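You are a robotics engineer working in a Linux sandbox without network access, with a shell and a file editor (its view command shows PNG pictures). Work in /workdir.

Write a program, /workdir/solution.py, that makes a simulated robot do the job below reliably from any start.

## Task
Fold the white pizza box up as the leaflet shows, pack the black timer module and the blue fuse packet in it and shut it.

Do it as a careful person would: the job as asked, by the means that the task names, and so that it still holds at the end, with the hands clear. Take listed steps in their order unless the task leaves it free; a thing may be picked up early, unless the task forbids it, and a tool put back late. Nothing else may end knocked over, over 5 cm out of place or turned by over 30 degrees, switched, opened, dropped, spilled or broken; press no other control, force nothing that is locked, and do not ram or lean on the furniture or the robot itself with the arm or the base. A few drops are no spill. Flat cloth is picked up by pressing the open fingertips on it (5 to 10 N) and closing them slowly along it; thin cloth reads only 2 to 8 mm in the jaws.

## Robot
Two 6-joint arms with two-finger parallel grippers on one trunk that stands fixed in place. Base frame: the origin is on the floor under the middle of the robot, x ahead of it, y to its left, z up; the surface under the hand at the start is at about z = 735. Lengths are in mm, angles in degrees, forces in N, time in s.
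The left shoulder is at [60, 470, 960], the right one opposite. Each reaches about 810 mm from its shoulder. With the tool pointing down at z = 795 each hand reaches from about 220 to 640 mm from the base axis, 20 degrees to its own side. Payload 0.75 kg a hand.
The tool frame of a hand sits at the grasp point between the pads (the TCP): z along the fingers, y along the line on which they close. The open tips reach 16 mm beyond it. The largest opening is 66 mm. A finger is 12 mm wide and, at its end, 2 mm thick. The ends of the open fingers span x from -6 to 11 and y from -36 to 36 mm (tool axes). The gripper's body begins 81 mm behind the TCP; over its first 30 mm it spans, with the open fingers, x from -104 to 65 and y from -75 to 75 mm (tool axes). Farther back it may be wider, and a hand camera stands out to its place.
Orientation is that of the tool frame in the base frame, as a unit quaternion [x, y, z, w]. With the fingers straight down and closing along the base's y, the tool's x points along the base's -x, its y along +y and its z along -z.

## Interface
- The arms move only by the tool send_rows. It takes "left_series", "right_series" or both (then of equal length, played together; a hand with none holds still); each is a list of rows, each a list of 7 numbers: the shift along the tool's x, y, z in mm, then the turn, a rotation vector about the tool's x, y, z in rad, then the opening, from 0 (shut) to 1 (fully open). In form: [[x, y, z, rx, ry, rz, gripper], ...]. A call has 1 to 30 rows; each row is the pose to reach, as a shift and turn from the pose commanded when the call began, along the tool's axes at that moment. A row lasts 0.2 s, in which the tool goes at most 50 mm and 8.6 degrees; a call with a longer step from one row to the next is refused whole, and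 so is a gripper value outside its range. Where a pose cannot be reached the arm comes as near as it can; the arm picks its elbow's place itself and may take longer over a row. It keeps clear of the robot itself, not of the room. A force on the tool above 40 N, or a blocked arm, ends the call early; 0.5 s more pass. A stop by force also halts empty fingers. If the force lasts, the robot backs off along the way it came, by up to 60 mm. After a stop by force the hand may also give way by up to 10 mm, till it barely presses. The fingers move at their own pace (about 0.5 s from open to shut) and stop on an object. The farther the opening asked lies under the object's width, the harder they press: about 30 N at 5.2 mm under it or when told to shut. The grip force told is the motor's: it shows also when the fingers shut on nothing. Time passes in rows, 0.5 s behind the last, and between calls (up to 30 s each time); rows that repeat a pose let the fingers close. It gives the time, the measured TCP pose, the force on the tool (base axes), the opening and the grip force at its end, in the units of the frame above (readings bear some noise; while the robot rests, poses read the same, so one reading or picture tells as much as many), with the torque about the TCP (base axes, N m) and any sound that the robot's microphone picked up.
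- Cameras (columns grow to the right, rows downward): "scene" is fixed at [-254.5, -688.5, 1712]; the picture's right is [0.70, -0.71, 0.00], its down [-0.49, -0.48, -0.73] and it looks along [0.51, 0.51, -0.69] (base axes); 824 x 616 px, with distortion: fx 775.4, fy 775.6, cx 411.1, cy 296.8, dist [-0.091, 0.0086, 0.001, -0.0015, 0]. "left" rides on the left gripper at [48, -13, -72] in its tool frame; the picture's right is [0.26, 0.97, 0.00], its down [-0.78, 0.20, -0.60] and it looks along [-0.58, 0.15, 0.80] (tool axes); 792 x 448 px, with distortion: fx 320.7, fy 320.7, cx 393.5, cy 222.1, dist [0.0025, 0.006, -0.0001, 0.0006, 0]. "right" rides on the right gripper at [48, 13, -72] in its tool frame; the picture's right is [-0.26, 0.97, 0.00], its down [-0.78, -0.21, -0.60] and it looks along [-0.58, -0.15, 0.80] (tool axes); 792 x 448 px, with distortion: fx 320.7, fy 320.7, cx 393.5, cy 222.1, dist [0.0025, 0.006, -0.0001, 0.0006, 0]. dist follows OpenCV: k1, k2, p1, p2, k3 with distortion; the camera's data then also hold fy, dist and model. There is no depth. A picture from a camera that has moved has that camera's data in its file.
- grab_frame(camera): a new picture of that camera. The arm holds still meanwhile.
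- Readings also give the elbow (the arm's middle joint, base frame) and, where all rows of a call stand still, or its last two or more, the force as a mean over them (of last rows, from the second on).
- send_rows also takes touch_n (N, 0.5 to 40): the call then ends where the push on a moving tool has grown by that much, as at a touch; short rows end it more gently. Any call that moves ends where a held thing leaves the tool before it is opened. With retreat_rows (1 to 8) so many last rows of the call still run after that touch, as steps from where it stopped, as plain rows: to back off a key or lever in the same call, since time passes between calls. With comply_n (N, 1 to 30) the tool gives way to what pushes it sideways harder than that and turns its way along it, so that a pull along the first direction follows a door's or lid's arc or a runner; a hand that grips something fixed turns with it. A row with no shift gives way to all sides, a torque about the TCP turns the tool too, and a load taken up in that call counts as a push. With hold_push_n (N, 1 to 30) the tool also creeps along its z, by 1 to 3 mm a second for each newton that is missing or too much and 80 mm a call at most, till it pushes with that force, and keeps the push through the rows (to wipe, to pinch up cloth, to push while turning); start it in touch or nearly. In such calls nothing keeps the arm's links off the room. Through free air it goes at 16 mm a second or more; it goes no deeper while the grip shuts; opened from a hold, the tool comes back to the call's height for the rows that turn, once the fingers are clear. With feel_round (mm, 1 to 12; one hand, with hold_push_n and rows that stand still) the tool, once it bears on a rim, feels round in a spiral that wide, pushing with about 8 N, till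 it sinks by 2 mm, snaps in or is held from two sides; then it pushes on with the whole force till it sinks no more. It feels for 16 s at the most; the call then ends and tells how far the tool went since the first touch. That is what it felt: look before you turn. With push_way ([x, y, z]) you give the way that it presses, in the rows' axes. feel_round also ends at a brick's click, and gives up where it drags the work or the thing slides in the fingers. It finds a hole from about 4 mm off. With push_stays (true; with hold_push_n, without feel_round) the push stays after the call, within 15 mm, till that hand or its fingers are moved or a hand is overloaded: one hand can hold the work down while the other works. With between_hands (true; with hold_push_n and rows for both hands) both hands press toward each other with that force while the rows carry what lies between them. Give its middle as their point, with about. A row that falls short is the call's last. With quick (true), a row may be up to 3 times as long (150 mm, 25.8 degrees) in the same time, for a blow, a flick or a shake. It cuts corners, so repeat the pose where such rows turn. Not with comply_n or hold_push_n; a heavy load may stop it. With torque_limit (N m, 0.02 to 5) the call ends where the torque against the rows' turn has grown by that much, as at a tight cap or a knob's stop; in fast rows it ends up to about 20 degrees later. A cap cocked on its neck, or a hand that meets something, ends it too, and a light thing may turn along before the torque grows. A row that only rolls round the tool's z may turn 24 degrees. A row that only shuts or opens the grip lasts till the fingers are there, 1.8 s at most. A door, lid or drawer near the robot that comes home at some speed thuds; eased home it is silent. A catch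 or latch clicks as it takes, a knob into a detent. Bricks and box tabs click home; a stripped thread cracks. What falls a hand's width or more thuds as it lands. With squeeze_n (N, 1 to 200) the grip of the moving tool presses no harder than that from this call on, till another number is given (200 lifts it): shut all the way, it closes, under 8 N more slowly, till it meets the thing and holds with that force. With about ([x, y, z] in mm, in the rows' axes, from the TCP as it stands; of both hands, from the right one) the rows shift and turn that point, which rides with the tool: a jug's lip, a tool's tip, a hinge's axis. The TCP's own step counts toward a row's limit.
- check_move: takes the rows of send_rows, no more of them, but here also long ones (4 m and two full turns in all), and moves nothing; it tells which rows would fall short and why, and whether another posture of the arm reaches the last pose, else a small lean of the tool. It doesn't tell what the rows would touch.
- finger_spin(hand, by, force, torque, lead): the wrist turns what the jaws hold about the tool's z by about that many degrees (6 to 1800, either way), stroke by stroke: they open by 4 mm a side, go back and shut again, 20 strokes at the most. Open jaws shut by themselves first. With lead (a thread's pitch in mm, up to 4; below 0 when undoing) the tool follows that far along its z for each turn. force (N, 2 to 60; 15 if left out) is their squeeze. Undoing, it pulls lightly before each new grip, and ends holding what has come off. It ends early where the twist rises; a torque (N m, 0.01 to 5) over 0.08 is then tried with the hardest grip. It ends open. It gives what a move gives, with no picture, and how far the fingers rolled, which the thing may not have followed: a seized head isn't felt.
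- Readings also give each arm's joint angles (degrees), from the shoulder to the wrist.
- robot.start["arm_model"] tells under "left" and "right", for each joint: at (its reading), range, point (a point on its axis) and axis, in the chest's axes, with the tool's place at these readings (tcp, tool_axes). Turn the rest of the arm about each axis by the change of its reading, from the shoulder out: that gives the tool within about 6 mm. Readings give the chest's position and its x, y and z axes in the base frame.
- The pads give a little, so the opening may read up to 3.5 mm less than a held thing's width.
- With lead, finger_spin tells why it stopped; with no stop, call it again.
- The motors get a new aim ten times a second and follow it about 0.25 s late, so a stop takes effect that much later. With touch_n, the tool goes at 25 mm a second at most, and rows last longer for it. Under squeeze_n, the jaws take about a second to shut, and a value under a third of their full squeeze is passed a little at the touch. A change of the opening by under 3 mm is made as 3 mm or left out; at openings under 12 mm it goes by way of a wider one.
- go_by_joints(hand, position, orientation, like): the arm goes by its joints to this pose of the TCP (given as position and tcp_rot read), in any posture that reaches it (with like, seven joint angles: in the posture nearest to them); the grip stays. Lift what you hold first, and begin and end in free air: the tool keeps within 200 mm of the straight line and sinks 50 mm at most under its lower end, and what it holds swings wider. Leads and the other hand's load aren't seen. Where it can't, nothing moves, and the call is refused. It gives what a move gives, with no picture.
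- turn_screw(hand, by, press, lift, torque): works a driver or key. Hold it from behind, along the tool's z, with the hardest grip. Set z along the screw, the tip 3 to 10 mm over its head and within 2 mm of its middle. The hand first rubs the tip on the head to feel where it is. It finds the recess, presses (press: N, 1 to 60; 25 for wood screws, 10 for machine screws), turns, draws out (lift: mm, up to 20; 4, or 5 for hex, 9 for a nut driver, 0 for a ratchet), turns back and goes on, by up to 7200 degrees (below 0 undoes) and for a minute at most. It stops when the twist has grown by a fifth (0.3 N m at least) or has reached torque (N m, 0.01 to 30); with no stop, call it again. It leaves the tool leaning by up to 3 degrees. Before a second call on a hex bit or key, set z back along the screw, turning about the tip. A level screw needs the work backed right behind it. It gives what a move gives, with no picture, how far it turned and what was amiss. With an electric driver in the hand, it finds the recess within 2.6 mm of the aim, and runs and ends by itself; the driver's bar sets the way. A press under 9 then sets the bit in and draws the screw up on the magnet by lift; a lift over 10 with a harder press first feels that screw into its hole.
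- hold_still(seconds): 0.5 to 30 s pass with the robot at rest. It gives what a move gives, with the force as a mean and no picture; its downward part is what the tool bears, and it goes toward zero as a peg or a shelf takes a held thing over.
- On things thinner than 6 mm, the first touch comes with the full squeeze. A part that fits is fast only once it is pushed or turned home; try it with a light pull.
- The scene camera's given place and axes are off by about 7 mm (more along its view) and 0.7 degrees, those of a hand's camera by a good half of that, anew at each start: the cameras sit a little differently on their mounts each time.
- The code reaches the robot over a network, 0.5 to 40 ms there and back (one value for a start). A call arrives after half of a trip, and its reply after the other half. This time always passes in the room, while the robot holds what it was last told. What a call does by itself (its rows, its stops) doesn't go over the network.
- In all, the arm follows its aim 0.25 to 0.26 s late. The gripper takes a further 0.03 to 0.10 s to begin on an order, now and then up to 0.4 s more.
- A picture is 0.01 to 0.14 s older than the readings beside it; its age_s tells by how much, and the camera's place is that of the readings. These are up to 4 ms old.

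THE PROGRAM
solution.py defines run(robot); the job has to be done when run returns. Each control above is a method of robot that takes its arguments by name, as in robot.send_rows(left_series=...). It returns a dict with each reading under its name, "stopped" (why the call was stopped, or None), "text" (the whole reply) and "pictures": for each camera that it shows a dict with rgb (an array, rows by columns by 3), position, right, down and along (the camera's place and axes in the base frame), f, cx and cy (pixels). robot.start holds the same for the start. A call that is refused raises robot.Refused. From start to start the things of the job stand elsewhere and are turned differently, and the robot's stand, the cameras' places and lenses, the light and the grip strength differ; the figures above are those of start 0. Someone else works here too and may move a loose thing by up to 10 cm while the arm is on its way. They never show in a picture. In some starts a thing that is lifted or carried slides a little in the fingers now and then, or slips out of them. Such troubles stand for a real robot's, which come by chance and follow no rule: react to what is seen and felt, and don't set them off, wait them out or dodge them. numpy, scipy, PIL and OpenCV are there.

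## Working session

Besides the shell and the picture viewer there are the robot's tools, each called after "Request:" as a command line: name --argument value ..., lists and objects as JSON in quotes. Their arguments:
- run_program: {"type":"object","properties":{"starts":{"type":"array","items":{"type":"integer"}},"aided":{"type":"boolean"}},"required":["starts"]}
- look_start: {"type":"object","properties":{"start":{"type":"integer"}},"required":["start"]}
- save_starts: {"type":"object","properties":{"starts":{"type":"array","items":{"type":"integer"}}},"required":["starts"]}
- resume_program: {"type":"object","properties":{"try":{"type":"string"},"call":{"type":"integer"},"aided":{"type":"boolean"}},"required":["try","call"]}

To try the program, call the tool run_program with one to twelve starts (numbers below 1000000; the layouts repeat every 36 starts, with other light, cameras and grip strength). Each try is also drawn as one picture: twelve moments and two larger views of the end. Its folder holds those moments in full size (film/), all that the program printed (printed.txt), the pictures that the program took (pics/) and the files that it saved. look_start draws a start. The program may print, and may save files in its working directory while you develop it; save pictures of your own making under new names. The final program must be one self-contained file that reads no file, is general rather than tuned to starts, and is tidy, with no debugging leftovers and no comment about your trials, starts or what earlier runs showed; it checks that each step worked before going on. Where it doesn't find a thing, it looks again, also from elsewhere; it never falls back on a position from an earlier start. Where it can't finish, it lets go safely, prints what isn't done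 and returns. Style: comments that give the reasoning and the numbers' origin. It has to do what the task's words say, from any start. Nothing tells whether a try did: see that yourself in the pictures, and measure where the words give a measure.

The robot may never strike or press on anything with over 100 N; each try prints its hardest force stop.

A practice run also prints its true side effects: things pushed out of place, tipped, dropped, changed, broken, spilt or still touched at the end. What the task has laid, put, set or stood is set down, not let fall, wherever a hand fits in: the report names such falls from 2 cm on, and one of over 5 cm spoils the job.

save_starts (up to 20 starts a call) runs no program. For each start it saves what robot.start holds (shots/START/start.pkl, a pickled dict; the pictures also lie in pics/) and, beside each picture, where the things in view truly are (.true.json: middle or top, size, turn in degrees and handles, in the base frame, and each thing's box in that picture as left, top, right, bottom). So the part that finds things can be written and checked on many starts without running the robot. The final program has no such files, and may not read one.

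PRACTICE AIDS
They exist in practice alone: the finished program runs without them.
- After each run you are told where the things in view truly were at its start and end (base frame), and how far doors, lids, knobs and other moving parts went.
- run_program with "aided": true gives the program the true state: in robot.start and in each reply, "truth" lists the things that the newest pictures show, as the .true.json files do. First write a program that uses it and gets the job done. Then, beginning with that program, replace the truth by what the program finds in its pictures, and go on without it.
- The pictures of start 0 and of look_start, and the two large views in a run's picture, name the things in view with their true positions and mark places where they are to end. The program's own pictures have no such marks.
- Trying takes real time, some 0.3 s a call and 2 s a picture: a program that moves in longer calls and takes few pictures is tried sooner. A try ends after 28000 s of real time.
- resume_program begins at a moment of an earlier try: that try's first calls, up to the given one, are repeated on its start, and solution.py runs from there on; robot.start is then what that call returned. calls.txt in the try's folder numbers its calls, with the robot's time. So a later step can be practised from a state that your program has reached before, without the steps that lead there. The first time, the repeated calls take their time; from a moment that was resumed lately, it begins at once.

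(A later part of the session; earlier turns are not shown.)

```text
truly, parts that move: white pizza box back wall turns from 90 (shut) to 0 (open) degrees: -0 at the start, -1 to 90.6 on the way, 87.8 at the end; white pizza box left side turns from 90 (shut) to 0 (open) degrees: 0 at the start, 0 to 144.7 on the way, 90.9 at the end; white pizza box left back ear turns from 90 (shut) to 0 (open) degrees: 0 at the start, -24.3 to 152.9 on the way, 90.1 at the end; white pizza box front wall turns from 90 (shut) to 0 (open) degrees: -0 at the start, -0.1 to 91.3 on the way, 89.4 at the end; white pizza box lid turns from 90 (shut) to 0 (open) degrees: -0 at the start, -0.1 to 95.5 on the way, 95.5 at the end; white pizza box left lid wing turns from 90 (shut) to 0 (open) degrees: 0 at the start, 0 to 154.1 on the way, 90.1 at the end; white pizza box left front ear turns from 90 (shut) to 0 (open) degrees: -0 at the start, -24.3 to 146.4 on the way, 89.6 at the end; white pizza box wall top turns from 90 (shut) to 0 (open) degrees: -0 at the start, -0.1 to 87.3 on the way, 87.2 at the end

start 10: the program ran to its end; ended at 1176 s after 509 calls; force stops 0; side effects: none; picture: runs/052_start10/film.png
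truly, at the start (base frame, mm): white pizza box middle [377.0, 115.0, 736.0], turned -13.0 degrees; black timer module middle [384.0, -226.0, 752.0], turned -32.0 degrees; white pizza box inside top [377.0, 116.0, 738.0], turned -13.0 degrees; blue fuse packet middle [342.0, -294.0, 752.0], turned -32.0 degrees; small goods board middle [360.0, -264.0, 739.0], turned -32.0 degrees; white pizza box left side middle [267.0, 140.0, 736.0], turned to 0.0 degrees (shut 90.0, open 0.0); white pizza box back wall middle [396.0, 196.0, 736.0], turned to -0.0 degrees (shut 90.0, open 0.0); white pizza box front wall middle [358.0, 33.0, 736.0], turned to -0.0 degrees (shut 90.0, open 0.0); white pizza box left back ear middle [285.0, 220.0, 736.0], turned to 0.0 degrees (shut 90.0, open 0.0); white pizza box left front ear middle [248.0, 57.0, 736.0], turned to -0.0 degrees (shut 90.0, open 0.0); white pizza box wall top middle [352.0, 9.0, 736.0], turned to -0.0 degrees (shut 90.0, open 0.0); white pizza box inner wall middle [347.0, -15.0, 736.0], turned to 0.0 degrees (shut 90.0, open 0.0); white pizza box right side middle [487.0, 89.0, 736.0], turned to 0.0 degrees (shut 90.0, open 0.0); white pizza box lid middle [413.0, 272.0, 736.0], turned to -0.0 degrees (shut 90.0, open 0.0); white pizza box left lid wing middle [314.0, 297.0, 736.0], turned to 0.0 degrees (shut 90.0, open 0.0); white pizza box right back ear middle [505.0, 170.0, 736.0], turned to 0.0 degrees (shut 90.0, open 0.0)
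truly, at the end (base frame, mm): white pizza box middle [366.0, -40.0, 736.0], turned -1.0 degrees; white pizza box inside top [366.0, -39.0, 738.0], turned -1.0 degrees; white pizza box wall top middle [366.0, -99.0, 780.0], turned to 81.3 degrees (shut 90.0, open 0.0); white pizza box inner wall middle [366.0, -95.0, 759.0], turned to 97.7 degrees (shut 90.0, open 0.0); white pizza box front wall middle [366.0, -102.0, 758.0], turned to 89.4 degrees (shut 90.0, open 0.0); white pizza box lid middle [367.0, -33.0, 776.0], turned to 95.9 degrees (shut 90.0, open 0.0); white pizza box lid flap middle [366.0, -90.0, 756.0], turned to 83.6 degrees (shut 90.0, open 0.0); white pizza box left lid wing middle [282.0, -34.0, 760.0], turned to 98.7 degrees (shut 90.0, open 0.0); white pizza box left side middle [275.0, -39.0, 758.0], turned to 89.8 degrees (shut 90.0, open 0.0); white pizza box left back ear middle [300.0, 19.0, 758.0], turned to 89.6 degrees (shut 90.0, open 0.0); white pizza box back wall middle [367.0, 22.0, 758.0], turned to 87.4 degrees (shut 90.0, open 0.0); small goods board middle [360.0, -264.0, 739.0], turned -32.0 degrees; white pizza box right lid wing middle [451.0, -36.0, 761.0], turned to 99.6 degrees (shut 90.0, open 0.0); white pizza box right side middle [458.0, -41.0, 758.0], turned to 89.7 degrees (shut 90.0, open 0.0); yellow towel middle [559.0, -387.0, 759.0], its own corners [[577.0, -303.0, 738.0], [633.0, -393.0, 740.0], [591.0, -537.0, 748.0], [582.0, -322.0, 775.0]], 24% lying open; box leaflet middle [759.0, 49.0, 868.0], turned -87.0 degrees
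truly, parts that move: white pizza box left side turns from 90 (shut) to 0 (open) degrees: 0 at the start, 0 to 143.1 on the way, 89.8 at the end; white pizza box back wall turns from 90 (shut) to 0 (open) degrees: -0 at the start, -2.2 to 90.6 on the way, 87.4 at the end; white pizza box front wall turns from 90 (shut) to 0 (open) degrees: -0 at the start, -0.9 to 91.9 on the way, 89.4 at the end; white pizza box left back ear turns from 90 (shut) to 0 (open) degrees: 0 at the start, -20 to 152.1 on the way, 89.6 at the end; white pizza box left front ear turns from 90 (shut) to 0 (open) degrees: -0 at the start, -20.1 to 146.7 on the way, 89.5 at the end; white pizza box wall top turns from 90 (shut) to 0 (open) degrees: -0 at the start, -0.1 to 81.5 on the way, 81.3 at the end; white pizza box inner wall turns from 90 (shut) to 0 (open) degrees: 0 at the start, 0 to 118.6 on the way, 97.7 at the end; white pizza box right side turns from 90 (shut) to 0 (open) degrees: 0 at the start, 0 to 138.9 on the way, 89.7 at the end

start 28: the program ran to its end; ended at 1328 s after 566 calls; force stops 0; side effects: none; picture: runs/052_start28/film.png
truly, at the start (base frame, mm): white pizza box middle [387.0, 120.0, 736.0], turned 168.0 degrees; black timer module middle [369.0, -216.0, 752.0], turned 6.0 degrees; white pizza box inside top [387.0, 118.0, 738.0], turned 168.0 degrees; blue fuse packet middle [378.0, -296.0, 752.0], turned 6.0 degrees; white pizza box front wall middle [405.0, 201.0, 736.0], turned to -0.0 degrees (shut 90.0, open 0.0); white pizza box back wall middle [370.0, 38.0, 736.0], turned to -0.0 degrees (shut 90.0, open 0.0); white pizza box wall top middle [410.0, 226.0, 736.0], turned to -0.0 degrees (shut 90.0, open 0.0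); white pizza box left side middle [498.0, 96.0, 736.0], turned to 0.0 degrees (shut 90.0, open 0.0); white pizza box right side middle [277.0, 143.0, 736.0], turned to 0.0 degrees (shut 90.0, open 0.0); white pizza box inner wall middle [415.0, 249.0, 736.0], turned to 0.0 degrees (shut 90.0, open 0.0); white pizza box left front ear middle [516.0, 180.0, 736.0], turned to -0.0 degrees (shut 90.0, open 0.0); white pizza box right front ear middle [295.0, 227.0, 736.0], turned to -0.0 degrees (shut 90.0, open 0.0); white pizza box left back ear middle [481.0, 16.0, 736.0], turned to 0.0 degrees (shut 90.0, open 0.0); white pizza box lid middle [354.0, -38.0, 736.0], turned to -0.0 degrees (shut 90.0, open 0.0); white pizza box left lid wing middle [454.0, -62.0, 736.0], turned to 0.0 degrees (shut 90.0, open 0.0); white pizza box lid flap middle [339.0, -110.0, 736.0], turned to 0.0 degrees (shut 90.0, open 0.0)
truly, at the end (base frame, mm): white pizza box middle [397.0, -36.0, 736.0], turned 29.0 degrees; white pizza box inside top [396.0, -35.0, 738.0], turned 29.0 degrees; white pizza box wall top middle [425.0, -87.0, 780.0], turned to 80.6 degrees (shut 90.0, open 0.0); white pizza box left lid wing middle [318.0, -74.0, 760.0], turned to 89.1 degrees (shut 90.0, open 0.0); white pizza box left side middle [317.0, -81.0, 758.0], turned to 91.2 degrees (shut 90.0, open 0.0); white pizza box lid middle [393.0, -30.0, 776.0], turned to 96.0 degrees (shut 90.0, open 0.0); white pizza box inner wall middle [423.0, -84.0, 759.0], turned to 98.3 degrees (shut 90.0, open 0.0); white pizza box front wall middle [427.0, -90.0, 758.0], turned to 89.4 degrees (shut 90.0, open 0.0); white pizza box lid flap middle [421.0, -80.0, 756.0], turned to 83.5 degrees (shut 90.0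, open 0.0); white pizza box back wall middle [366.0, 19.0, 758.0], turned to 87.3 degrees (shut 90.0, open 0.0); small goods board middle [374.0, -261.0, 739.0], turned 6.0 degrees; white pizza box right lid wing middle [468.0, 10.0, 760.0], turned to 97.6 degrees (shut 90.0, open 0.0); white pizza box right side middle [476.0, 8.0, 758.0], turned to 91.7 degrees (shut 90.0, open 0.0); box leaflet middle [718.0, 70.0, 868.0], turned -95.0 degrees; yellow towel middle [559.0, -387.0, 759.0], its own corners [[577.0, -303.0, 738.0], [633.0, -393.0, 740.0], [591.0, -537.0, 748.0], [582.0, -322.0, 775.0]], 24% lying open
truly, parts that move: white pizza box front wall turns from 90 (shut) to 0 (open) degrees: -0 at the start, -2.2 to 92.1 on the way, 89.4 at the end; white pizza box back wall turns from 90 (shut) to 0 (open) degrees: -0 at the start, -2.1 to 90.6 on the way, 87.3 at the end; white pizza box wall top turns from 90 (shut) to 0 (open) degrees: -0 at the start, -0 to 80.9 on the way, 80.6 at the end; white pizza box left side turns from 90 (shut) to 0 (open) degrees: 0 at the start, 0 to 140.2 on the way, 91.2 at the end; white pizza box right side turns from 90 (shut) to 0 (open) degrees: 0 at the start, 0 to 139.5 on the way, 91.7 at the end; white pizza box inner wall turns from 90 (shut) to 0 (open) degrees: 0 at the start, 0 to 118.6 on the way, 98.3 at the end; white pizza box left front ear turns from 90 (shut) to 0 (open) degrees: -0 at the start, -0.3 to 145 on the way, 89.6 at the end; white pizza box right front ear turns from 90 (shut) to 0 (open) degrees: -0 at the start, -11.6 to 145.6 on the way, 89.6 at the end

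start 8: the program ran to its end; ended at 1406 s after 615 calls; force stops 0; side effects: none; picture: runs/052_start8/film.png
truly, at the start (base frame, mm): white pizza box middle [438.0, 47.0, 736.0], turned -2.0 degrees; black timer module middle [412.0, -228.0, 752.0], turned 80.0 degrees; white pizza box inside top [438.0, 49.0, 738.0], turned -2.0 degrees; blue fuse packet middle [490.0, -242.0, 752.0], turned 80.0 degrees; small goods board middle [456.0, -236.0, 739.0], turned 80.0 degrees; white pizza box left back ear middle [328.0, 134.0, 736.0], turned to 0.0 degrees (shut 90.0, open 0.0); white pizza box left side middle [324.0, 52.0, 736.0], turned to 0.0 degrees (shut 90.0, open 0.0); white pizza box left lid wing middle [342.0, 215.0, 736.0], turned to 0.0 degrees (shut 90.0, open 0.0); white pizza box back wall middle [441.0, 130.0, 736.0], turned to -0.0 degrees (shut 90.0, open 0.0); yellow towel middle [659.0, -387.0, 759.0], its own corners [[677.0, -303.0, 738.0], [733.0, -393.0, 740.0], [691.0, -537.0, 748.0], [682.0, -322.0, 775.0]], 24% lying open; white pizza box left front ear middle [321.0, -34.0, 736.0], turned to -0.0 degrees (shut 90.0, open 0.0); white pizza box lid middle [444.0, 208.0, 736.0], turned to -0.0 degrees (shut 90.0, open 0.0); white pizza box front wall middle [434.0, -36.0, 736.0], turned to -0.0 degrees (shut 90.0, open 0.0); white pizza box inner wall middle [432.0, -86.0, 736.0], turned to 0.0 degrees (shut 90.0, open 0.0); white pizza box wall top middle [433.0, -61.0, 736.0], turned to -0.0 degrees (shut 90.0, open 0.0); white pizza box lid flap middle [448.0, 281.0, 736.0], turned to 0.0 degrees (shut 90.0, open 0.0)
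truly, at the end (base frame, mm): white pizza box middle [394.0, -43.0, 736.0], turned 24.0 degrees; white pizza box inside top [393.0, -42.0, 738.0], turned 24.0 degrees; white pizza box wall top middle [418.0, -96.0, 780.0], turned to 81.7 degrees (shut 90.0, open 0.0); white pizza box left front ear middle [359.0, -123.0, 758.0], turned to 89.5 degrees (shut 90.0, open 0.0); white pizza box lid middle [391.0, -37.0, 776.0], turned to 95.8 degrees (shut 90.0, open 0.0); white pizza box left lid wing middle [315.0, -73.0, 761.0], turned to 100.5 degrees (shut 90.0, open 0.0); white pizza box left side middle [311.0, -81.0, 758.0], turned to 89.7 degrees (shut 90.0, open 0.0); white pizza box inner wall middle [417.0, -93.0, 759.0], turned to 97.3 degrees (shut 90.0, open 0.0); white pizza box front wall middle [420.0, -99.0, 758.0], turned to 89.4 degrees (shut 90.0, open 0.0); white pizza box lid flap middle [415.0, -89.0, 756.0], turned to 83.8 degrees (shut 90.0, open 0.0); white pizza box left back ear middle [309.0, -18.0, 758.0], turned to 89.6 degrees (shut 90.0, open 0.0); white pizza box back wall middle [368.0, 14.0, 758.0], turned to 87.5 degrees (shut 90.0, open 0.0); small goods board middle [454.0, -228.0, 739.0], turned 76.0 degrees; white pizza box right lid wing middle [471.0, -2.0, 760.0], turned to 88.3 degrees (shut 90.0, open 0.0); white pizza box right side middle [477.0, -5.0, 758.0], turned to 89.7 degrees (shut 90.0, open 0.0); yellow towel middle [659.0, -387.0, 759.0], its own corners [[677.0, -303.0, 738.0], [733.0, -393.0, 740.0], [691.0, -537.0, 748.0], [682.0, -322.0, 775.0]], 24% lying open
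truly, parts that move: white pizza box left back ear turns from 90 (shut) to 0 (open) degrees: 0 at the start, -10.4 to 153.6 on the way, 89.6 at the end; white pizza box left side turns from 90 (shut) to 0 (open) degrees: 0 at the start, 0 to 139 on the way, 89.7 at the end; white pizza box left lid wing turns from 90 (shut) to 0 (open) degrees: 0 at the start, 0 to 170.6 on the way, 100.5 at the end; white pizza box back wall turns from 90 (shut) to 0 (open) degrees: -0 at the start, -3.2 to 90.6 on the way, 87.5 at the end; white pizza box left front ear turns from 90 (shut) to 0 (open) degrees: -0 at the start, -10.4 to 144.5 on the way, 89.5 at the end; white pizza box lid turns from 90 (shut) to 0 (open) degrees: -0 at the start, -0.1 to 95.8 on the way, 95.8 at the end; white pizza box front wall turns from 90 (shut) to 0 (open) degrees: -0 at the start, -1.3 to 91.7 on the way, 89.4 at the end; white pizza box inner wall turns from 90 (shut) to 0 (open) degrees: 0 at the start, -0.1 to 120.9 on the way, 97.3 at the end

start 11: the program ran to its end; ended at 1135 s after 482 calls; force stops 0; side effects: none; picture: runs/052_start11/film.png
truly, at the start (base frame, mm): white pizza box middle [392.0, 81.0, 736.0], turned -24.0 degrees; black timer module middle [382.0, -258.0, 752.0], turned 34.0 degrees; white pizza box inside top [393.0, 83.0, 738.0], turned -24.0 degrees; blue fuse packet middle [427.0, -324.0, 752.0], turned 34.0 degrees; small goods board middle [407.0, -295.0, 739.0], turned 34.0 degrees; white pizza box inner wall middle [338.0, -40.0, 736.0], turned to 0.0 degrees (shut 90.0, open 0.0); white pizza box wall top middle [348.0, -18.0, 736.0], turned to -0.0 degrees (shut 90.0, open 0.0); white pizza box right front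 ear middle [460.0, -43.0, 736.0], turned to -0.0 degrees (shut 90.0, open 0.0); white pizza box left front ear middle [254.0, 50.0, 736.0], turned to -0.0 degrees (shut 90.0, open 0.0); white pizza box front wall middle [358.0, 5.0, 736.0], turned to -0.0 degrees (shut 90.0, open 0.0); white pizza box left side middle [289.0, 128.0, 736.0], turned to 0.0 degrees (shut 90.0, open 0.0); white pizza box left back ear middle [323.0, 203.0, 736.0], turned to 0.0 degrees (shut 90.0, open 0.0); white pizza box back wall middle [426.0, 157.0, 736.0], turned to -0.0 degrees (shut 90.0, open 0.0); white pizza box right side middle [495.0, 35.0, 736.0], turned to 0.0 degrees (shut 90.0, open 0.0); white pizza box left lid wing middle [366.0, 273.0, 736.0], turned to 0.0 degrees (shut 90.0, open 0.0); white pizza box lid middle [458.0, 228.0, 736.0], turned to -0.0 degrees (shut 90.0, open 0.0)
truly, at the end (base frame, mm): white pizza box middle [366.0, -64.0, 736.0], turned -1.0 degrees; white pizza box inside top [366.0, -63.0, 738.0], turned -1.0 degrees; white pizza box wall top middle [364.0, -123.0, 780.0], turned to 81.3 degrees (shut 90.0, open 0.0); white pizza box left lid wing middle [280.0, -57.0, 760.0], turned to 93.3 degrees (shut 90.0, open 0.0); white pizza box left side middle [275.0, -62.0, 758.0], turned to 91.2 degrees (shut 90.0, open 0.0); white pizza box lid middle [366.0, -57.0, 776.0], turned to 96.0 degrees (shut 90.0, open 0.0); white pizza box inner wall middle [365.0, -119.0, 759.0], turned to 97.7 degrees (shut 90.0, open 0.0); white pizza box front wall middle [364.0, -126.0, 758.0], turned to 89.4 degrees (shut 90.0, open 0.0); white pizza box lid flap middle [365.0, -114.0, 756.0], turned to 83.5 degrees (shut 90.0, open 0.0); white pizza box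 back wall middle [367.0, -2.0, 758.0], turned to 87.3 degrees (shut 90.0, open 0.0); white pizza box right side middle [457.0, -66.0, 758.0], turned to 89.8 degrees (shut 90.0, open 0.0); small goods board middle [409.0, -296.0, 739.0], turned 34.0 degrees
truly, parts that move: white pizza box inner wall turns from 90 (shut) to 0 (open) degrees: 0 at the start, 0 to 119 on the way, 97.7 at the end; white pizza box wall top turns from 90 (shut) to 0 (open) degrees: -0 at the start, -0 to 81.5 on the way, 81.3 at the end; white pizza box right front ear turns from 90 (shut) to 0 (open) degrees: -0 at the start, -11.1 to 147.1 on the way, 89.5 at the end; white pizza box left front ear turns from 90 (shut) to 0 (open) degrees: -0 at the start, -9.8 to 146.5 on the way, 89.6 at the end; white pizza box front wall turns from 90 (shut) to 0 (open) degrees: -0 at the start, -0.1 to 92.2 on the way, 89.4 at the end; white pizza box left side turns from 90 (shut) to 0 (open) degrees: 0 at the start, 0 to 138.6 on the way, 91.2 at the end; white pizza box left back ear turns from 90 (shut) to 0 (open) degrees: 0 at the start, -9.8 to 153.4 on the way, 89.5 at the end; white pizza box back wall turns from 90 (shut) to 0 (open) degrees: -0 at the start, -1.5 to 90.6 on the way, 87.3 at the end

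start 12: the program ran to its end; ended at 1439 s after 616 calls; force stops 0; side effects: none; picture: runs/052_start12/film.png
truly, at the start (base frame, mm): white pizza box middle [469.0, 44.0, 736.0], turned -21.0 degrees; black timer module middle [424.0, -291.0, 752.0], turned 136.0 degrees; white pizza box inside top [470.0, 45.0, 738.0], turned -21.0 degrees; blue fuse packet middle [480.0, -234.0, 752.0], turned 136.0 degrees; small goods board middle [456.0, -259.0, 739.0], turned 136.0 degrees; white pizza box inner wall middle [422.0, -80.0, 736.0], turned to 0.0 degrees (shut 90.0, open 0.0); white pizza box wall top middle [431.0, -58.0, 736.0], turned to -0.0 degrees (shut 90.0, open 0.0); white pizza box front wall middle [440.0, -34.0, 736.0], turned to -0.0 degrees (shut 90.0, open 0.0); white pizza box left front ear middle [333.0, 4.0, 736.0], turned to -0.0 degrees (shut 90.0, open 0.0); white pizza box left side middle [363.0, 84.0, 736.0], turned to 0.0 degrees (shut 90.0, open 0.0); white pizza box right front ear middle [545.0, -76.0, 736.0], turned to -0.0 degrees (shut 90.0, open 0.0); white pizza box left back ear middle [392.0, 161.0, 736.0], turned to 0.0 degrees (shut 90.0, open 0.0); white pizza box left lid wing middle [431.0, 233.0, 736.0], turned to 0.0 degrees (shut 90.0, open 0.0); white pizza box back wall middle [498.0, 122.0, 736.0], turned to -0.0 degrees (shut 90.0, open 0.0); white pizza box right side middle [575.0, 4.0, 736.0], turned to 0.0 degrees (shut 90.0, open 0.0); yellow towel middle [659.0, -387.0, 759.0], its own corners [[677.0, -303.0, 738.0], [733.0, -393.0, 740.0], [691.0, -537.0, 748.0], [682.0, -322.0, 775.0]], 24% lying open
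truly, at the end (base frame, mm): white pizza box middle [402.0, 22.0, 736.0], turned 160.0 degrees; white pizza box inside top [402.0, 20.0, 738.0], turned 160.0 degrees; white pizza box wall top middle [422.0, 77.0, 780.0], turned to 88.0 degrees (shut 90.0, open 0.0); white pizza box lid middle [400.0, 16.0, 776.0], turned to 95.8 degrees (shut 90.0, open 0.0); white pizza box back wall middle [381.0, -37.0, 758.0], turned to 87.6 degrees (shut 90.0, open 0.0); white pizza box right lid wing middle [320.0, 46.0, 760.0], turned to 93.8 degrees (shut 90.0, open 0.0); white pizza box front wall middle [424.0, 80.0, 758.0], turned to 89.3 degrees (shut 90.0, open 0.0); white pizza box inner wall middle [421.0, 74.0, 759.0], turned to 91.1 degrees (shut 90.0, open 0.0); white pizza box right side middle [316.0, 53.0, 758.0], turned to 89.7 degrees (shut 90.0, open 0.0); white pizza box lid flap middle [420.0, 69.0, 756.0], turned to 83.8 degrees (shut 90.0, open 0.0); white pizza box right back ear middle [319.0, -10.0, 758.0], turned to 89.4 degrees (shut 90.0, open 0.0); white pizza box left lid wing middle [480.0, -11.0, 761.0], turned to 99.9 degrees (shut 90.0, open 0.0); white pizza box left side middle [489.0, -9.0, 758.0], turned to 89.7 degrees (shut 90.0, open 0.0); small goods board middle [456.0, -259.0, 739.0], turned 135.0 degrees
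truly, parts that move: white pizza box inner wall turns from 90 (shut) to 0 (open) degrees: 0 at the start, 0 to 109.9 on the way, 91.1 at the end; white pizza box wall top turns from 90 (shut) to 0 (open) degrees: -0 at the start, -0.1 to 96 on the way, 88 at the end; white pizza box front wall turns from 90 (shut) to 0 (open) degrees: -0 at the start, -1.8 to 91.1 on the way, 89.3 at the end; white pizza box left front ear turns from 90 (shut) to 0 (open) degrees: -0 at the start, -14.1 to 146.3 on the way, 89.5 at the end; white pizza box left side turns from 90 (shut) to 0 (open) degrees: 0 at the start, 0 to 140.9 on the way, 89.7 at the end; white pizza box right front ear turns from 90 (shut) to 0 (open) degrees: -0 at the start, -19.9 to 145.4 on the way, 89.5 at the end; white pizza box left back ear turns from 90 (shut) to 0 (open) degrees: 0 at the start, -14.1 to 152.6 on the way, 89.4 at the end; white pizza box left lid wing turns from 90 (shut) to 0 (open) degrees: 0 at the start, 0 to 169.3 on the way, 99.9 at the end

start 13: the program ran to its end; ended at 1315 s after 567 calls; force stops 0; side effects: none; picture: runs/052_start13/film.png
truly, at the start (base frame, mm): white pizza box middle [461.0, 6.0, 736.0], turned 14.0 degrees; black timer module middle [300.0, -239.0, 752.0], turned 64.0 degrees; white pizza box inside top [461.0, 8.0, 738.0], turned 14.0 degrees; blue fuse packet middle [372.0, -274.0, 752.0], turned 64.0 degrees; yellow towel middle [559.0, -387.0, 759.0], its own corners [[577.0, -303.0, 738.0], [633.0, -393.0, 740.0], [591.0, -537.0, 748.0], [582.0, -322.0, 775.0]], 24% lying open; small goods board middle [340.0, -259.0, 739.0], turned 64.0 degrees; white pizza box left back ear middle [331.0, 58.0, 736.0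], turned to 0.0 degrees (shut 90.0, open 0.0); white pizza box left lid wing middle [321.0, 140.0, 736.0], turned to 0.0 degrees (shut 90.0, open 0.0); white pizza box back wall middle [441.0, 87.0, 736.0], turned to -0.0 degrees (shut 90.0, open 0.0); white pizza box lid middle [421.0, 163.0, 736.0], turned to -0.0 degrees (shut 90.0, open 0.0); white pizza box left side middle [351.0, -22.0, 736.0], turned to 0.0 degrees (shut 90.0, open 0.0); white pizza box lid flap middle [403.0, 234.0, 736.0], turned to 0.0 degrees (shut 90.0, open 0.0); white pizza box right lid wing middle [520.0, 190.0, 736.0], turned to 0.0 degrees (shut 90.0, open 0.0); white pizza box inner wall middle [494.0, -122.0, 736.0], turned to 0.0 degrees (shut 90.0, open 0.0); white pizza box left front ear middle [373.0, -104.0, 736.0], turned to -0.0 degrees (shut 90.0, open 0.0); white pizza box right back ear middle [550.0, 114.0, 736.0], turned to 0.0 degrees (shut 90.0, open 0.0)
truly, at the end (base frame, mm): white pizza box inside top [365.0, -40.0, 738.0], turned -1.0 degrees; white pizza box wall top middle [364.0, -100.0, 780.0], turned to 84.4 degrees (shut 90.0, open 0.0); white pizza box front wall middle [364.0, -103.0, 758.0], turned to 89.3 degrees (shut 90.0, open 0.0); white pizza box inner wall middle [364.0, -96.0, 759.0], turned to 94.6 degrees (shut 90.0, open 0.0); white pizza box lid flap middle [364.0, -91.0, 756.0], turned to 83.4 degrees (shut 90.0, open 0.0); white pizza box lid middle [365.0, -34.0, 776.0], turned to 96.0 degrees (shut 90.0, open 0.0); white pizza box left lid wing middle [279.0, -35.0, 760.0], turned to 94.5 degrees (shut 90.0, open 0.0); white pizza box left side middle [273.0, -40.0, 758.0], turned to 89.7 degrees (shut 90.0, open 0.0); white pizza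 box right lid wing middle [451.0, -37.0, 760.0], turned to 94.7 degrees (shut 90.0, open 0.0); white pizza box right side middle [456.0, -42.0, 758.0], turned to 90.3 degrees (shut 90.0, open 0.0); white pizza box back wall middle [366.0, 21.0, 758.0], turned to 87.3 degrees (shut 90.0, open 0.0); small goods board middle [340.0, -259.0, 739.0], turned 64.0 degrees; yellow towel middle [559.0, -387.0, 759.0], its own corners [[577.0, -303.0, 738.0], [633.0, -393.0, 740.0], [591.0, -537.0, 748.0], [582.0, -322.0, 775.0]], 24% lying open; box leaflet middle [737.0, 101.0, 868.0], turned -85.0 degrees
truly, parts that move: white pizza box left back ear turns from 90 (shut) to 0 (open) degrees: 0 at the start, -9.4 to 153.2 on the way, 89.6 at the end; white pizza box left lid wing turns from 90 (shut) to 0 (open) degrees: 0 at the start, 0 to 160.6 on the way, 94.5 at the end; white pizza box back wall turns from 90 (shut) to 0 (open) degrees: -0 at the start, -1.9 to 90.6 on the way, 87.3 at the end; white pizza box lid turns from 90 (shut) to 0 (open) degrees: -0 at the start, -0.1 to 96 on the way, 96 at the end; white pizza box left side turns from 90 (shut) to 0 (open) degrees: 0 at the start, 0 to 138.5 on the way, 89.7 at the end; white pizza box lid flap turns from 90 (shut) to 0 (open) degrees: 0 at the start, -0.1 to 94.7 on the way, 83.4 at the end; white pizza box right lid wing turns from 90 (shut) to 0 (open) degrees: 0 at the start, 0 to 160.9 on the way, 94.7 at the end; white pizza box inner wall turns from 90 (shut) to 0 (open) degrees: 0 at the start, 0 to 109.9 on the way, 94.6 at the end

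start 14: the program ran to its end; ended at 1276 s after 538 calls; force stops 1, the hardest at 40 N; side effects: none; picture: runs/052_start14/film.png
truly, at the start (base frame, mm): white pizza box middle [445.0, 81.0, 736.0], turned 12.0 degrees; black timer module middle [373.0, -335.0, 752.0], turned 169.0 degrees; white pizza box inside top [444.0, 82.0, 738.0], turned 12.0 degrees; blue fuse packet middle [387.0, -257.0, 752.0], turned 169.0 degrees; white pizza box left side middle [334.0, 58.0, 736.0], turned to 0.0 degrees (shut 90.0, open 0.0); white pizza box left back ear middle [317.0, 139.0, 736.0], turned to 0.0 degrees (shut 90.0, open 0.0); white pizza box left front ear middle [351.0, -26.0, 736.0], turned to -0.0 degrees (shut 90.0, open 0.0); white pizza box back wall middle [428.0, 162.0, 736.0], turned to -0.0 degrees (shut 90.0, open 0.0); white pizza box front wall middle [461.0, -1.0, 736.0], turned to -0.0 degrees (shut 90.0, open 0.0); white pizza box wall top middle [467.0, -25.0, 736.0], turned to -0.0 degrees (shut 90.0, open 0.0); white pizza box left lid wing middle [310.0, 220.0, 736.0], turned to 0.0 degrees (shut 90.0, open 0.0); white pizza box inner wall middle [472.0, -49.0, 736.0], turned to 0.0 degrees (shut 90.0, open 0.0); white pizza box lid middle [412.0, 239.0, 736.0], turned to -0.0 degrees (shut 90.0, open 0.0); white pizza box right side middle [555.0, 104.0, 736.0], turned to 0.0 degrees (shut 90.0, open 0.0); white pizza box right back ear middle [538.0, 185.0, 736.0], turned to 0.0 degrees (shut 90.0, open 0.0); small goods board middle [381.0, -291.0, 739.0], turned 169.0 degrees
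truly, at the end (base frame, mm): white pizza box middle [361.0, -36.0, 736.0], turned -1.0 degrees; white pizza box inside top [361.0, -34.0, 738.0], turned -1.0 degrees; white pizza box wall top middle [360.0, -94.0, 780.0], turned to 86.3 degrees (shut 90.0, open 0.0); white pizza box front wall middle [360.0, -98.0, 758.0], turned to 89.3 degrees (shut 90.0, open 0.0); white pizza box inner wall middle [360.0, -91.0, 759.0], turned to 92.7 degrees (shut 90.0, open 0.0); white pizza box lid flap middle [360.0, -86.0, 756.0], turned to 83.4 degrees (shut 90.0, open 0.0); white pizza box lid middle [362.0, -29.0, 776.0], turned to 96.0 degrees (shut 90.0, open 0.0); white pizza box left lid wing middle [276.0, -29.0, 760.0], turned to 93.4 degrees (shut 90.0, open 0.0); white pizza box left side middle [270.0, -34.0, 758.0], turned to 91.2 degrees (shut 90.0, open 0.0); white pizza box left back ear middle [296.0, 24.0, 757.0], turned to 89.4 degrees (shut 90.0, open 0.0); white pizza box back wall middle [363.0, 27.0, 758.0], turned to 87.3 degrees (shut 90.0, open 0.0); white pizza box right lid wing middle [447.0, -32.0, 760.0], turned to 97.4 degrees (shut 90.0, open 0.0); white pizza box right side middle [453.0, -38.0, 758.0], turned to 89.7 degrees (shut 90.0, open 0.0); small goods board middle [381.0, -291.0, 739.0], turned 169.0 degrees
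truly, parts that move: white pizza box left side turns from 90 (shut) to 0 (open) degrees: 0 at the start, 0 to 138.7 on the way, 91.2 at the end; white pizza box left back ear turns from 90 (shut) to 0 (open) degrees: 0 at the start, -9.9 to 152.8 on the way, 89.4 at the end; white pizza box left front ear turns from 90 (shut) to 0 (open) degrees: -0 at the start, -9.9 to 145.8 on the way, 89.6 at the end; white pizza box back wall turns from 90 (shut) to 0 (open) degrees: -0 at the start, -5.1 to 90.6 on the way, 87.3 at the end; white pizza box front wall turns from 90 (shut) to 0 (open) degrees: -0 at the start, -0.1 to 91 on the way, 89.3 at the end; white pizza box wall top turns from 90 (shut) to 0 (open) degrees: -0 at the start, -0.1 to 86.4 on the way, 86.3 at the end; white pizza box left lid wing turns from 90 (shut) to 0 (open) degrees: 0 at the start, 0 to 160 on the way, 93.4 at the end; white pizza box inner wall turns from 90 (shut) to 0 (open) degrees: 0 at the start, 0 to 110.2 on the way, 92.7 at the end
```

```bash
cd /workdir && cp -r src src_052 && ./sum.py 052
```

```text
== start10 @372,116,-13 S>391,94,-52(miss 23/119) S>384,20,-96(miss 12/141) liftsi-[17r]=15 liftsi+[20l]=14 foldsi-[12l]=85 foldsi+[9r]=82(s85,82) fe+[5r]=85 fe-[4l]=85 be-[7l]=87 be+[7r]=87 tipfr[4r]=18(s84,82) D>381,18,-120 D>381,40,-130 <click, click> rollfr[0l]=89/82/98#242 D>400,102,-160 D>379,141,170 tipfl[11l]=19 !!row 13 (row 13: joint 6 at its end (1 is at the shoulder); short by 23.0 mm!! foldfl[5r]=55 tipwi-[4l]=18 tipwi+[8l]=18 D>402,162,-180 foldwi+[9r]=101 D>401,120,150 foldwi-[9r]=100 D>462,59,100 D>462,60,50 D>359,-41,-0 raisba[10l]=45/0/55/100/101#428 packed pack[14r]=#452 packed pack[7r]=#471 shutli[18l]=87/96/84/99/100#503 @362,-38,-1 | stage 8 done, robot 1159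 s, real 1729 s
== start11 @392,84,-24 S>390,-3,-81(miss 24/186) liftsi-[15r]=13 liftsi+[15l]=14 S>388,0,-88(miss 10/27) foldsi-[12l]=82 foldsi+[7r]=83(s80,83) fe+[5r]=85 fe-[4l]=85 be-[8l]=88 be+[6r]=88 !!the arms would touch!! tipfr[11l]=16(s82,83) D>382,-21,-51 <click, click> rollfr[2r]=89/82/97#237 D>383,-101,10 tipfl[11r]=17 foldfl[8l]=51 D>361,-81,-11 tipwi-[12r]=18 tipwi+[7r]=11 D>502,-57,60 foldwi+[14l]=99 foldwi-[7r]=94 D>362,-64,-0 !!row 28 (row 28: the arm would meet the other arm; short by 6.0 mm and 0.0 d!! raisba[0l]=32/7/51/94/99#388 packed pack[16r]=#410 packed pack[9r]=#440 shutli[14l]=87/96/84/93/97#473 @367,-61,-1 {#477 LOST} !!the box was not seen!! @367,-61,-1 {#480 [ 0.8 -0.5 -0.1] be--7 227/328 11.5s BAD} | stage 8 done, robot 1078 s, real 1694 s
== start12 @469,41,-21 S>430,18,-38(miss 11/72) S>409,-19,-57(miss 11/73) liftsi-[6r]=15 liftsi+[11l]=14 foldsi-[7l]=84 D>401,0,-70 foldsi+[8r]=85(s83,85) fe+[8r]=85 D>400,20,-0 D>398,-1,20 fe-[21r]=85 be-[9l]=89 D>420,80,40 be+[10l]=87 D>421,83,-10 tipfr[10l]=18(s82,85) D>401,19,-19 rollfr[0r]=51/54/40#298 D>402,-24,-40 <click, click> rollfr[5r]=89/88/91#331 D>423,-80,20 tipfl[11r]=18 foldfl[8l]=51 D>399,-41,-30 tipwi-[9r]=18 D>400,142,-150 tipwi+[14l]=18 foldwi+[4r]=95 D>423,102,150 foldwi-[9r]=101 D>400,40,150 raisba[9r]=45/0/52/101/95#501 D>441,-40,120 packed pack[9r]=#543 packed pack[4r]=#565 D>402,22,160 shutli[10r]=88/96/84/100/94#610 @402,20,160 | stage 8 done, robot 1401 s, real 2075 s
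== start13 @460,12,15 S>427,6,-32(miss 36/150) S>397,12,-46(miss 22/66) S>385,18,-49 S>367,-6,-78(miss 30/107) liftsi-[17r]=0 liftsi-[15r]=15 liftsi+[17l]=14 foldsi-[10l]=82 foldsi+[8r]=85(s82,85) fe+[9r]=84 fe-[3l]=85 be-[15l]=89 be+[3r]=88 tipfr[11l]=17(s82,86) D>382,22,-130 <click, click> rollfr[2l]=89/84/94#273 D>379,99,-180 D>381,103,171 tipfl[11l]=18 foldfl[7r]=52 tipwi-[4l]=18 D>381,142,-170 tipwi+[15l]=18 foldwi+[8r]=96 D>359,99,160 foldwi-[10r]=96 D>422,100,140 D>460,63,90 D>444,39,41 D>360,-39,0 raisba[10l]=47/0/52/96/96#470 {#470 [-0.2 -0.3 -0.1] ba-6 li+8 296/319 4.6s BAD} packed pack[14r]=#500 packed pack[6r]=#527 shutli[18l]=87/96/83/94/95#561 @364,-36,-0 | stage 8 done, robot 1273 s, real 1933 s
== start14 @446,80,11 S>523,38,-14(miss 123/133) !!row 22 (row 22: the arm would meet the robot's body; short by 7.0 mm and 0.!! S>427,-1,-52(miss 33/172) S>388,-21,-77(miss 11/87) liftsi-[16r]=15 liftsi+[14l]=14 foldsi-[11l]=82 foldsi+[7r]=85(s82,85) fe+[4r]=85 D>379,-39,-90 fe-[10l]=84 be-[3l]=88 be+[13r]=87 !!the arms would touch!! tipfr[8l]=0(s83,85) tipfr[7r]=20(s83,85) D>380,-1,-50 <click, click> rollfr[1r]=89/86/93#272 D>381,-18,10 D>421,-60,30 tipfl[14r]=18 foldfl[6l]=55 D>341,-79,-21 tipwi-[17r]=18 tipwi+[4r]=12 D>502,-58,60 foldwi+[14l]=99 foldwi-[8r]=94 D>360,-38,-1 raisba[8l]=41/5/55/94/99#445 packed pack[13r]=#470 packed pack[6r]=#497 shutli[18l]=87/96/83/93/97#529 @362,-36,-2 {#533 LOST} !!the box was not seen!! @362,-36,-2 | stage 8 done, robot 1250 s, real 1887 s
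== start2 @459,41,9 S>434,36,-26(miss 18/106) S>394,39,-53(miss 22/100) S>389,19,-94(miss 18/120) liftsi-[16r]=0 liftsi-[14r]=15 liftsi+[20l]=14 foldsi-[11l]=85 foldsi+[8r]=82(s85,82) fe+[4r]=84 D>379,21,-100 fe-[8l]=85 be-[7l]=87 be+[11r]=89 !!the arms would touch!! tipfr[11r]=15(s84,82) D>423,58,-120 <click, click> rollfr[-2l]=89/86/93#275 D>402,118,-160 D>378,140,170 tipfl[11l]=19 !!row 5 (row 5: the arm would meet the robot's body; short by 8.0 mm and 1.0 !! foldfl[6r]=19 D>399,142,160 foldfl[4r]=56 D>461,200,100 tipwi-[9l]=18 D>379,180,-170 tipwi+[16l]=18 foldwi+[8r]=94 D>402,102,150 foldwi-[11r]=96 D>461,60,110 D>442,0,50 D>401,-40,30 raisba[7l]=33/0/56/96/94#509 packed pack[14r]=#537 packed pack[4r]=#566 shutli[8l]=87/96/84/95/93#601 @401,-38,28 | stage 8 done, robot 1312 s, real 1955 s
== start28 @391,118,168 S>394,131,-157(miss 24/106) S>383,124,-151 liftsi+[9l]=9 liftsi-[5r]=14 S>384,105,-141 foldsi+[-1r]=83(s14,83) foldsi-[5l]=83 fe-[12l]=83 D>400,120,-160 fe+[11l]=84 be+[4r]=88 D>379,179,-130 D>360,179,-100 D>360,159,-90 be-[4l]=89 D>360,178,-80 D>382,118,-50 tipfr[8l]=19(s82,83) D>383,20,-40 <click, click> rollfr[1r]=89/81/98#319 D>360,-80,10 tipfl[10r]=19 foldfl[4l]=54 tipwi+[9r]=16 tipwi-[3r]=13 D>421,-40,30 D>482,-39,50 foldwi-[8r]=90 foldwi+[12l]=99 D>399,-40,31 raisba[8l]=43/5/54/90/99#478 packed pack[14r]=#500 packed pack[4r]=#527 shutli[7l]=87/96/84/89/98#560 @400,-38,29 | stage 8 done, robot 1286 s, real 1954 s
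== start3 @380,10,-6 S>395,10,-58(miss 36/161) S>386,-6,-85(miss 15/83) liftsi-[16r]=8 liftsi+[18l]=15 foldsi-[12l]=83 foldsi+[6r]=83(s82,83) fe+[5r]=85 fe-[4l]=85 be-[8l]=87 be+[6r]=87 tipfr[8r]=18(s83,83) D>382,-22,-50 <click, click> rollfr[2r]=89/83/96#242 D>399,-78,19 tipfl[13r]=15 {#273 [ 0.6 -0.8 0. ] fl-8 wi+-3 268/324 1.0s BAD} tipfl[12r]=20 foldfl[7l]=55 D>340,-59,-20 tipwi-[15r]=18 tipwi+[7r]=12 D>379,-58,20 foldwi+[8l]=97 D>460,-39,70 D>465,-40,89 foldwi-[9r]=98 D>401,-39,20 D>362,-40,0 raisba[9l]=46/0/55/98/97#452 packed pack[13r]=#479 packed pack[6r]=#501 shutli[18l]=87/96/84/96/96#532 @365,-38,-0 | stage 8 done, robot 1242 s, real 1904 s
== start7 @402,50,15 S>418,45,-31(miss 82/188) S>375,10,-78(miss 36/160) S>362,19,-88 liftsi-[17r]=13 liftsi+[17l]=14 foldsi-[12l]=86 foldsi+[8r]=82(s86,82) fe+[10r]=84 fe-[4l]=85 be-[12l]=88 be+[7r]=88 !!row 19 (row 19: joint 6 at its end (1 is at the shoulder); short by 3.0 mm !! tipfr[4r]=0(s86,82) tipfr[3l]=19(s86,82) D>380,-0,-50 <click, click> rollfr[1r]=89/86/93#263 D>381,-81,10 tipfl[8r]=17 foldfl[7l]=50 D>341,-59,-9 tipwi-[12r]=17 tipwi+[5r]=12 D>458,-18,60 D>459,-19,80 foldwi+[15l]=97 foldwi-[4r]=91 D>361,-37,0 raisba[10l]=45/5/50/91/97#435 packed pack[13r]=#463 packed pack[6r]=#491 shutli[19l]=88/96/83/90/96#529 @363,-34,1 | stage 8 done, robot 1205 s, real 1808 s
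== start8 @441,47,-2 S>445,43,-41(miss 23/119) S>409,18,-66(miss 13/88) liftsi-[5r]=14 liftsi+[11l]=15 foldsi-[8l]=82 foldsi+[6r]=85(s82,85) fe+[8r]=85 D>422,38,-20 D>422,16,-10 fe-[10r]=84 be-[19l]=89 D>421,78,40 be+[10l]=88 D>396,98,-0 tipfr[9l]=17(s82,86) D>403,17,-10 rollfr[-3r]=50/38/64(moved 15)#293 D>398,18,-20 <click, click> rollfr[0r]=89/82/97#329 D>496,-40,50 tipfl[6r]=17 foldfl[7l]=50 D>402,-61,-20 tipwi-[7r]=19 D>403,138,-150 tipwi+[13l]=18 foldwi+[3r]=89 D>441,120,140 foldwi-[11r]=102 D>460,18,60 D>400,-42,30 raisba[5l]=45/0/50/102/89#519 packed pack[14r]=#547 packed pack[4r]=#572 shutli[8l]=88/96/84/100/88(moved 14)#609 @397,-42,24 | stage 8 done, robot 1370 s, real 2058 s
```

View /workdir/runs/052_start14/film.png

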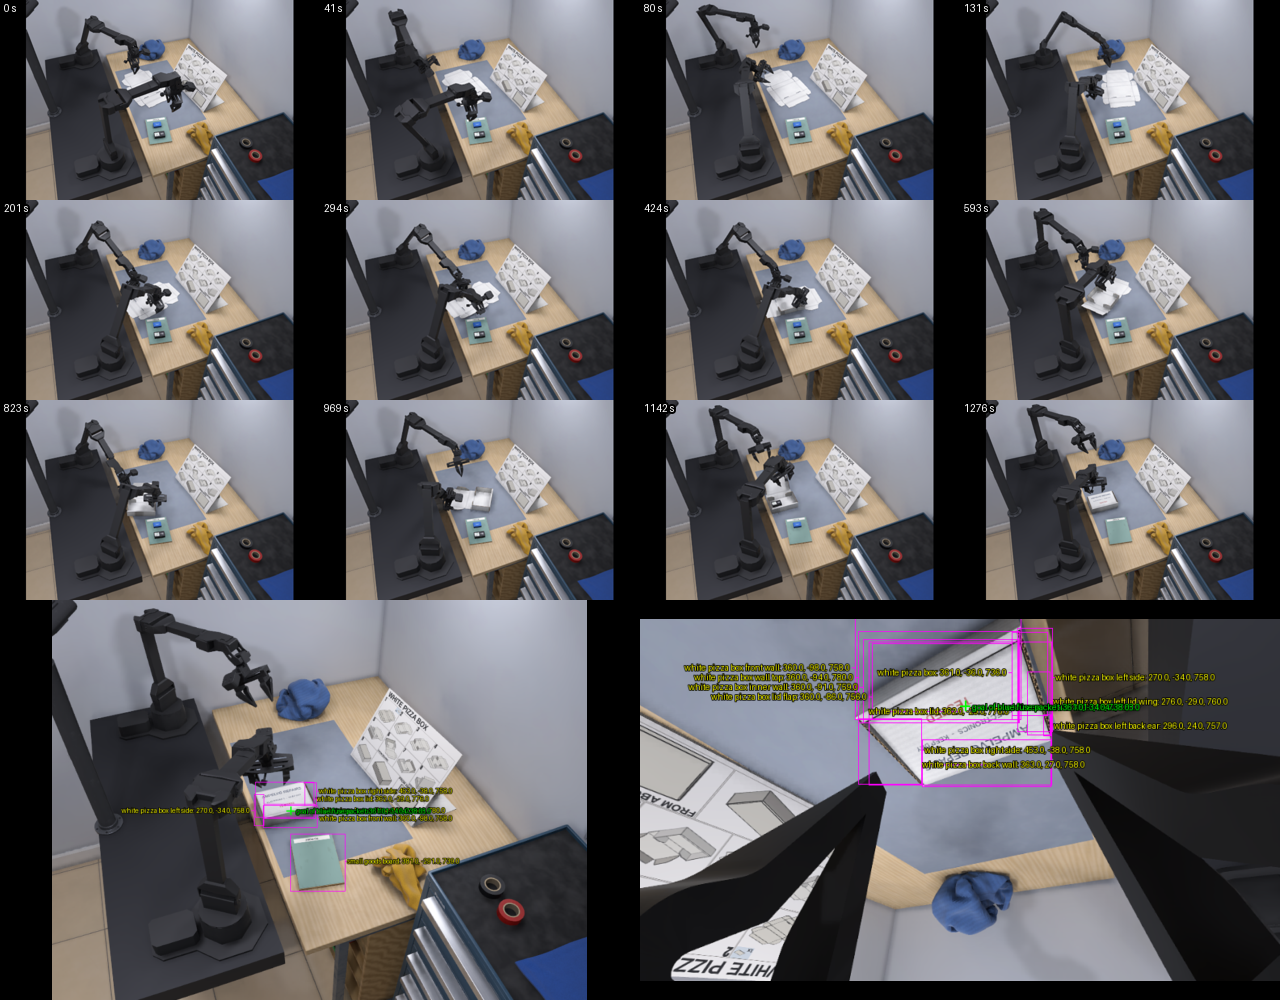

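```bash
cd /workdir && head -30 runs/052_start14/log.txt | cut -c1-220; grep -n "stopped" runs/052_start14/log.txt | cut -c1-250; tail -12 runs/052_start14/log.txt | cut -c1-220; cat runs/052_start14/printed.txt | tail -5 | cut -c1-400
```

```text
misfit [1.6 1.  1.6 1.7 1.2 3.2 1.1 1.2 1.1 0.7 1.9 1.  1.2 1.6 1.3 1.7 1.1 1.9 1.3 2. ] [446.   80.2  11.4]
  look 51  |[446.   80.2  11.4] off [-0.3  0.2  0. ]  460/461 0.3s 
goal [380. -20. -80.] 18
slide [-25.7 -20.4 -51.4] 11 (((-58, 236), -80, 32, 0), ((-70, -135), 45, 10, 0)) left
    glance 55 left 63/63 [ 0.5  0.3 -0.1] off [ 0.2  0.6 -0. ] 
    dragged [  1.9   3.3   0.4  29.2 -23.5  -2.9] [-10.0, 5.7, 22.1] [5.6, -20.6, 23.0]
  look 59  |[522.7  37.6 -14. ] off [-0.5 -0.1 -0.1]  405/407 4.2s 
slide [-122.2  -37.4  -45.9] 7 (((-72, 200), -45, 20, 0), ((-76, -85), 45, 20, 0)) left
    glance 63 left 52/54 [ 0.1  0.1 -0. ] off [-0.3 -0.  -0.1] 
  [key] 65 right hand o row 22 (row 22: the arm would meet the robot's body; short by 7.0 mm and 0.0 degrees)
Trying again: row 22 (row 22: the arm would meet the robot's body; short by 7.0 mm and 0.0 degrees)
  [stopped] 68 stopped in row 1 (right hand): the force on the tool passed its limit at 40 N (the readings are from after the stop); the commanded pose is 
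  look 74  |[427.3  -1.2 -51.9] off [ 0.5 -0.2 -0.1]  328/329 7.1s 
slide [-47.8 -18.7 -28. ] 8 (((-76, 83), -80, 32, 0), ((76, -85), 10, 32, 0)) left
    glance 78 left 22/28 [-0.2  0.2  0.3] off [0.4 0.1 0.2] 
    dragged [ 2.8  1.8  0.7 -0.8 -3.2  0.2] [-0.4, 7.2, 11.5] [8.6, -2.0, 14.0]
  look 83  |[387.5 -21.4 -77.1] off [-0.  -0.9  0. ]  406/408 0.2s 
STEP lift side- 16 ['right', (True, -1, 0), [((-110.5, 0), 30, 15, 0)]]
    glance 87 left 60/60 [ 0.2  0.3 -0. ] off [ 0.3 -0.6  0. ] 
    glance 89 right 76/76 [ 0.4  0.1 -0. ] off [ 0.6 -0.4 -0. ] 
  look 100 si-=15 |[389.7 -23.3 -76.7] off [-0.1 -0.2  0. ]  426/426 0.7s 
STEP lift side+ 14 ['left', (False, 1, 15), [((110.5, 0), 120, 15, 0)]]
    glance 104 right 32/32 [ 0.7  0.3 -0.1] off [ 0.7  0.1 -0.2] 
    glance 106 left 80/80 [-0.3 -0.4  0. ] off [ 0.4 -0.3 -0.1] 
  look 111 si-=20 si+=14 |[392.5 -20.7 -76.3] off [ 0.3 -0.5  0.1]  397/400 0.7s 
STEP fold side- 11 ['left', (1, 0), [((35, 0), 180, 27, 90)]]
    glance 116 right 34/34 [-0.4 -0.5 -0.1] off [-0.1 -1.  -0. ] 
    glance 118 left 77/77 [ 0.4  1.  -0. ] off [ 0.4  0.  -0. ] 
  look 125 si-=82 si+=14 |[393.5 -20.  -76.4] off [-0.2  0.   0.1]  399/403 0.7s 
STEP fold side+ 7 ['right', (-1, -15), [((-35, 35), 30, 27, 90)]]
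12:  [stopped] 68 stopped in row 1 (right hand): the force on the tool passed its limit at 40 N (the readings are from after the stop); the commanded pose is 
    steer [ 1.3 -1.4] [1.7 2.1] [-0.3 -0.6] [-1.1  0.1]
    steer [0.2 0.6] [1.8 2.3] [0.7 0.6] [-0.9  0.3]
    steer [-0.1  0.3] [1.7 2.4] [-0.1 -1.3] [-0.9 -0.1]
    steer [-1.1  0.5] [1.4 2.5] [-0.7 -0.8] [-1.2 -0.4]
    steer [-1.4  0.4] [0.9 2.7] [-0.8  0.1] [-1.4 -0.4]
    steer [-0.7 -0.9] [0.6 2.3] [-0.3 -0.4] [-1.5 -0.5]
  look 529 fr=89 to=86 in=93 ba=87 li=96 fl=83 si-=91 fe-=90 be-=89 wi-=93 si+=90 fe+=90 be+=89 wi+=97 |[362.  -36.   -1.6] off [ 0.2 -0.6  0.2] to-3 in+3 li+4 fl+3 214/281 4.4s 
-- stage 8 done, robot 1250 s, real 1887 s
  look 533 #535 fr=89 to=86 in=93 ba=87 li=96 fl=83 si-=91 fe-=90 be-=89 wi-=93 si+=90 fe+=90 be+=89 wi+=97 |[362.  -36.   -1.6] LOST
Trying again: the box was not seen
  look 536 fr=89 to=86 in=93 ba=87 li=96 fl=83 si-=91 fe-=90 be-=89 wi-=93 si+=90 fe+=90 be+=89 wi+=97 |[362.  -36.   -1.6] off [-0.8 -1.4  0.1] to-3 in+3 fl+3 269/324 0.3s 
-- all done
```

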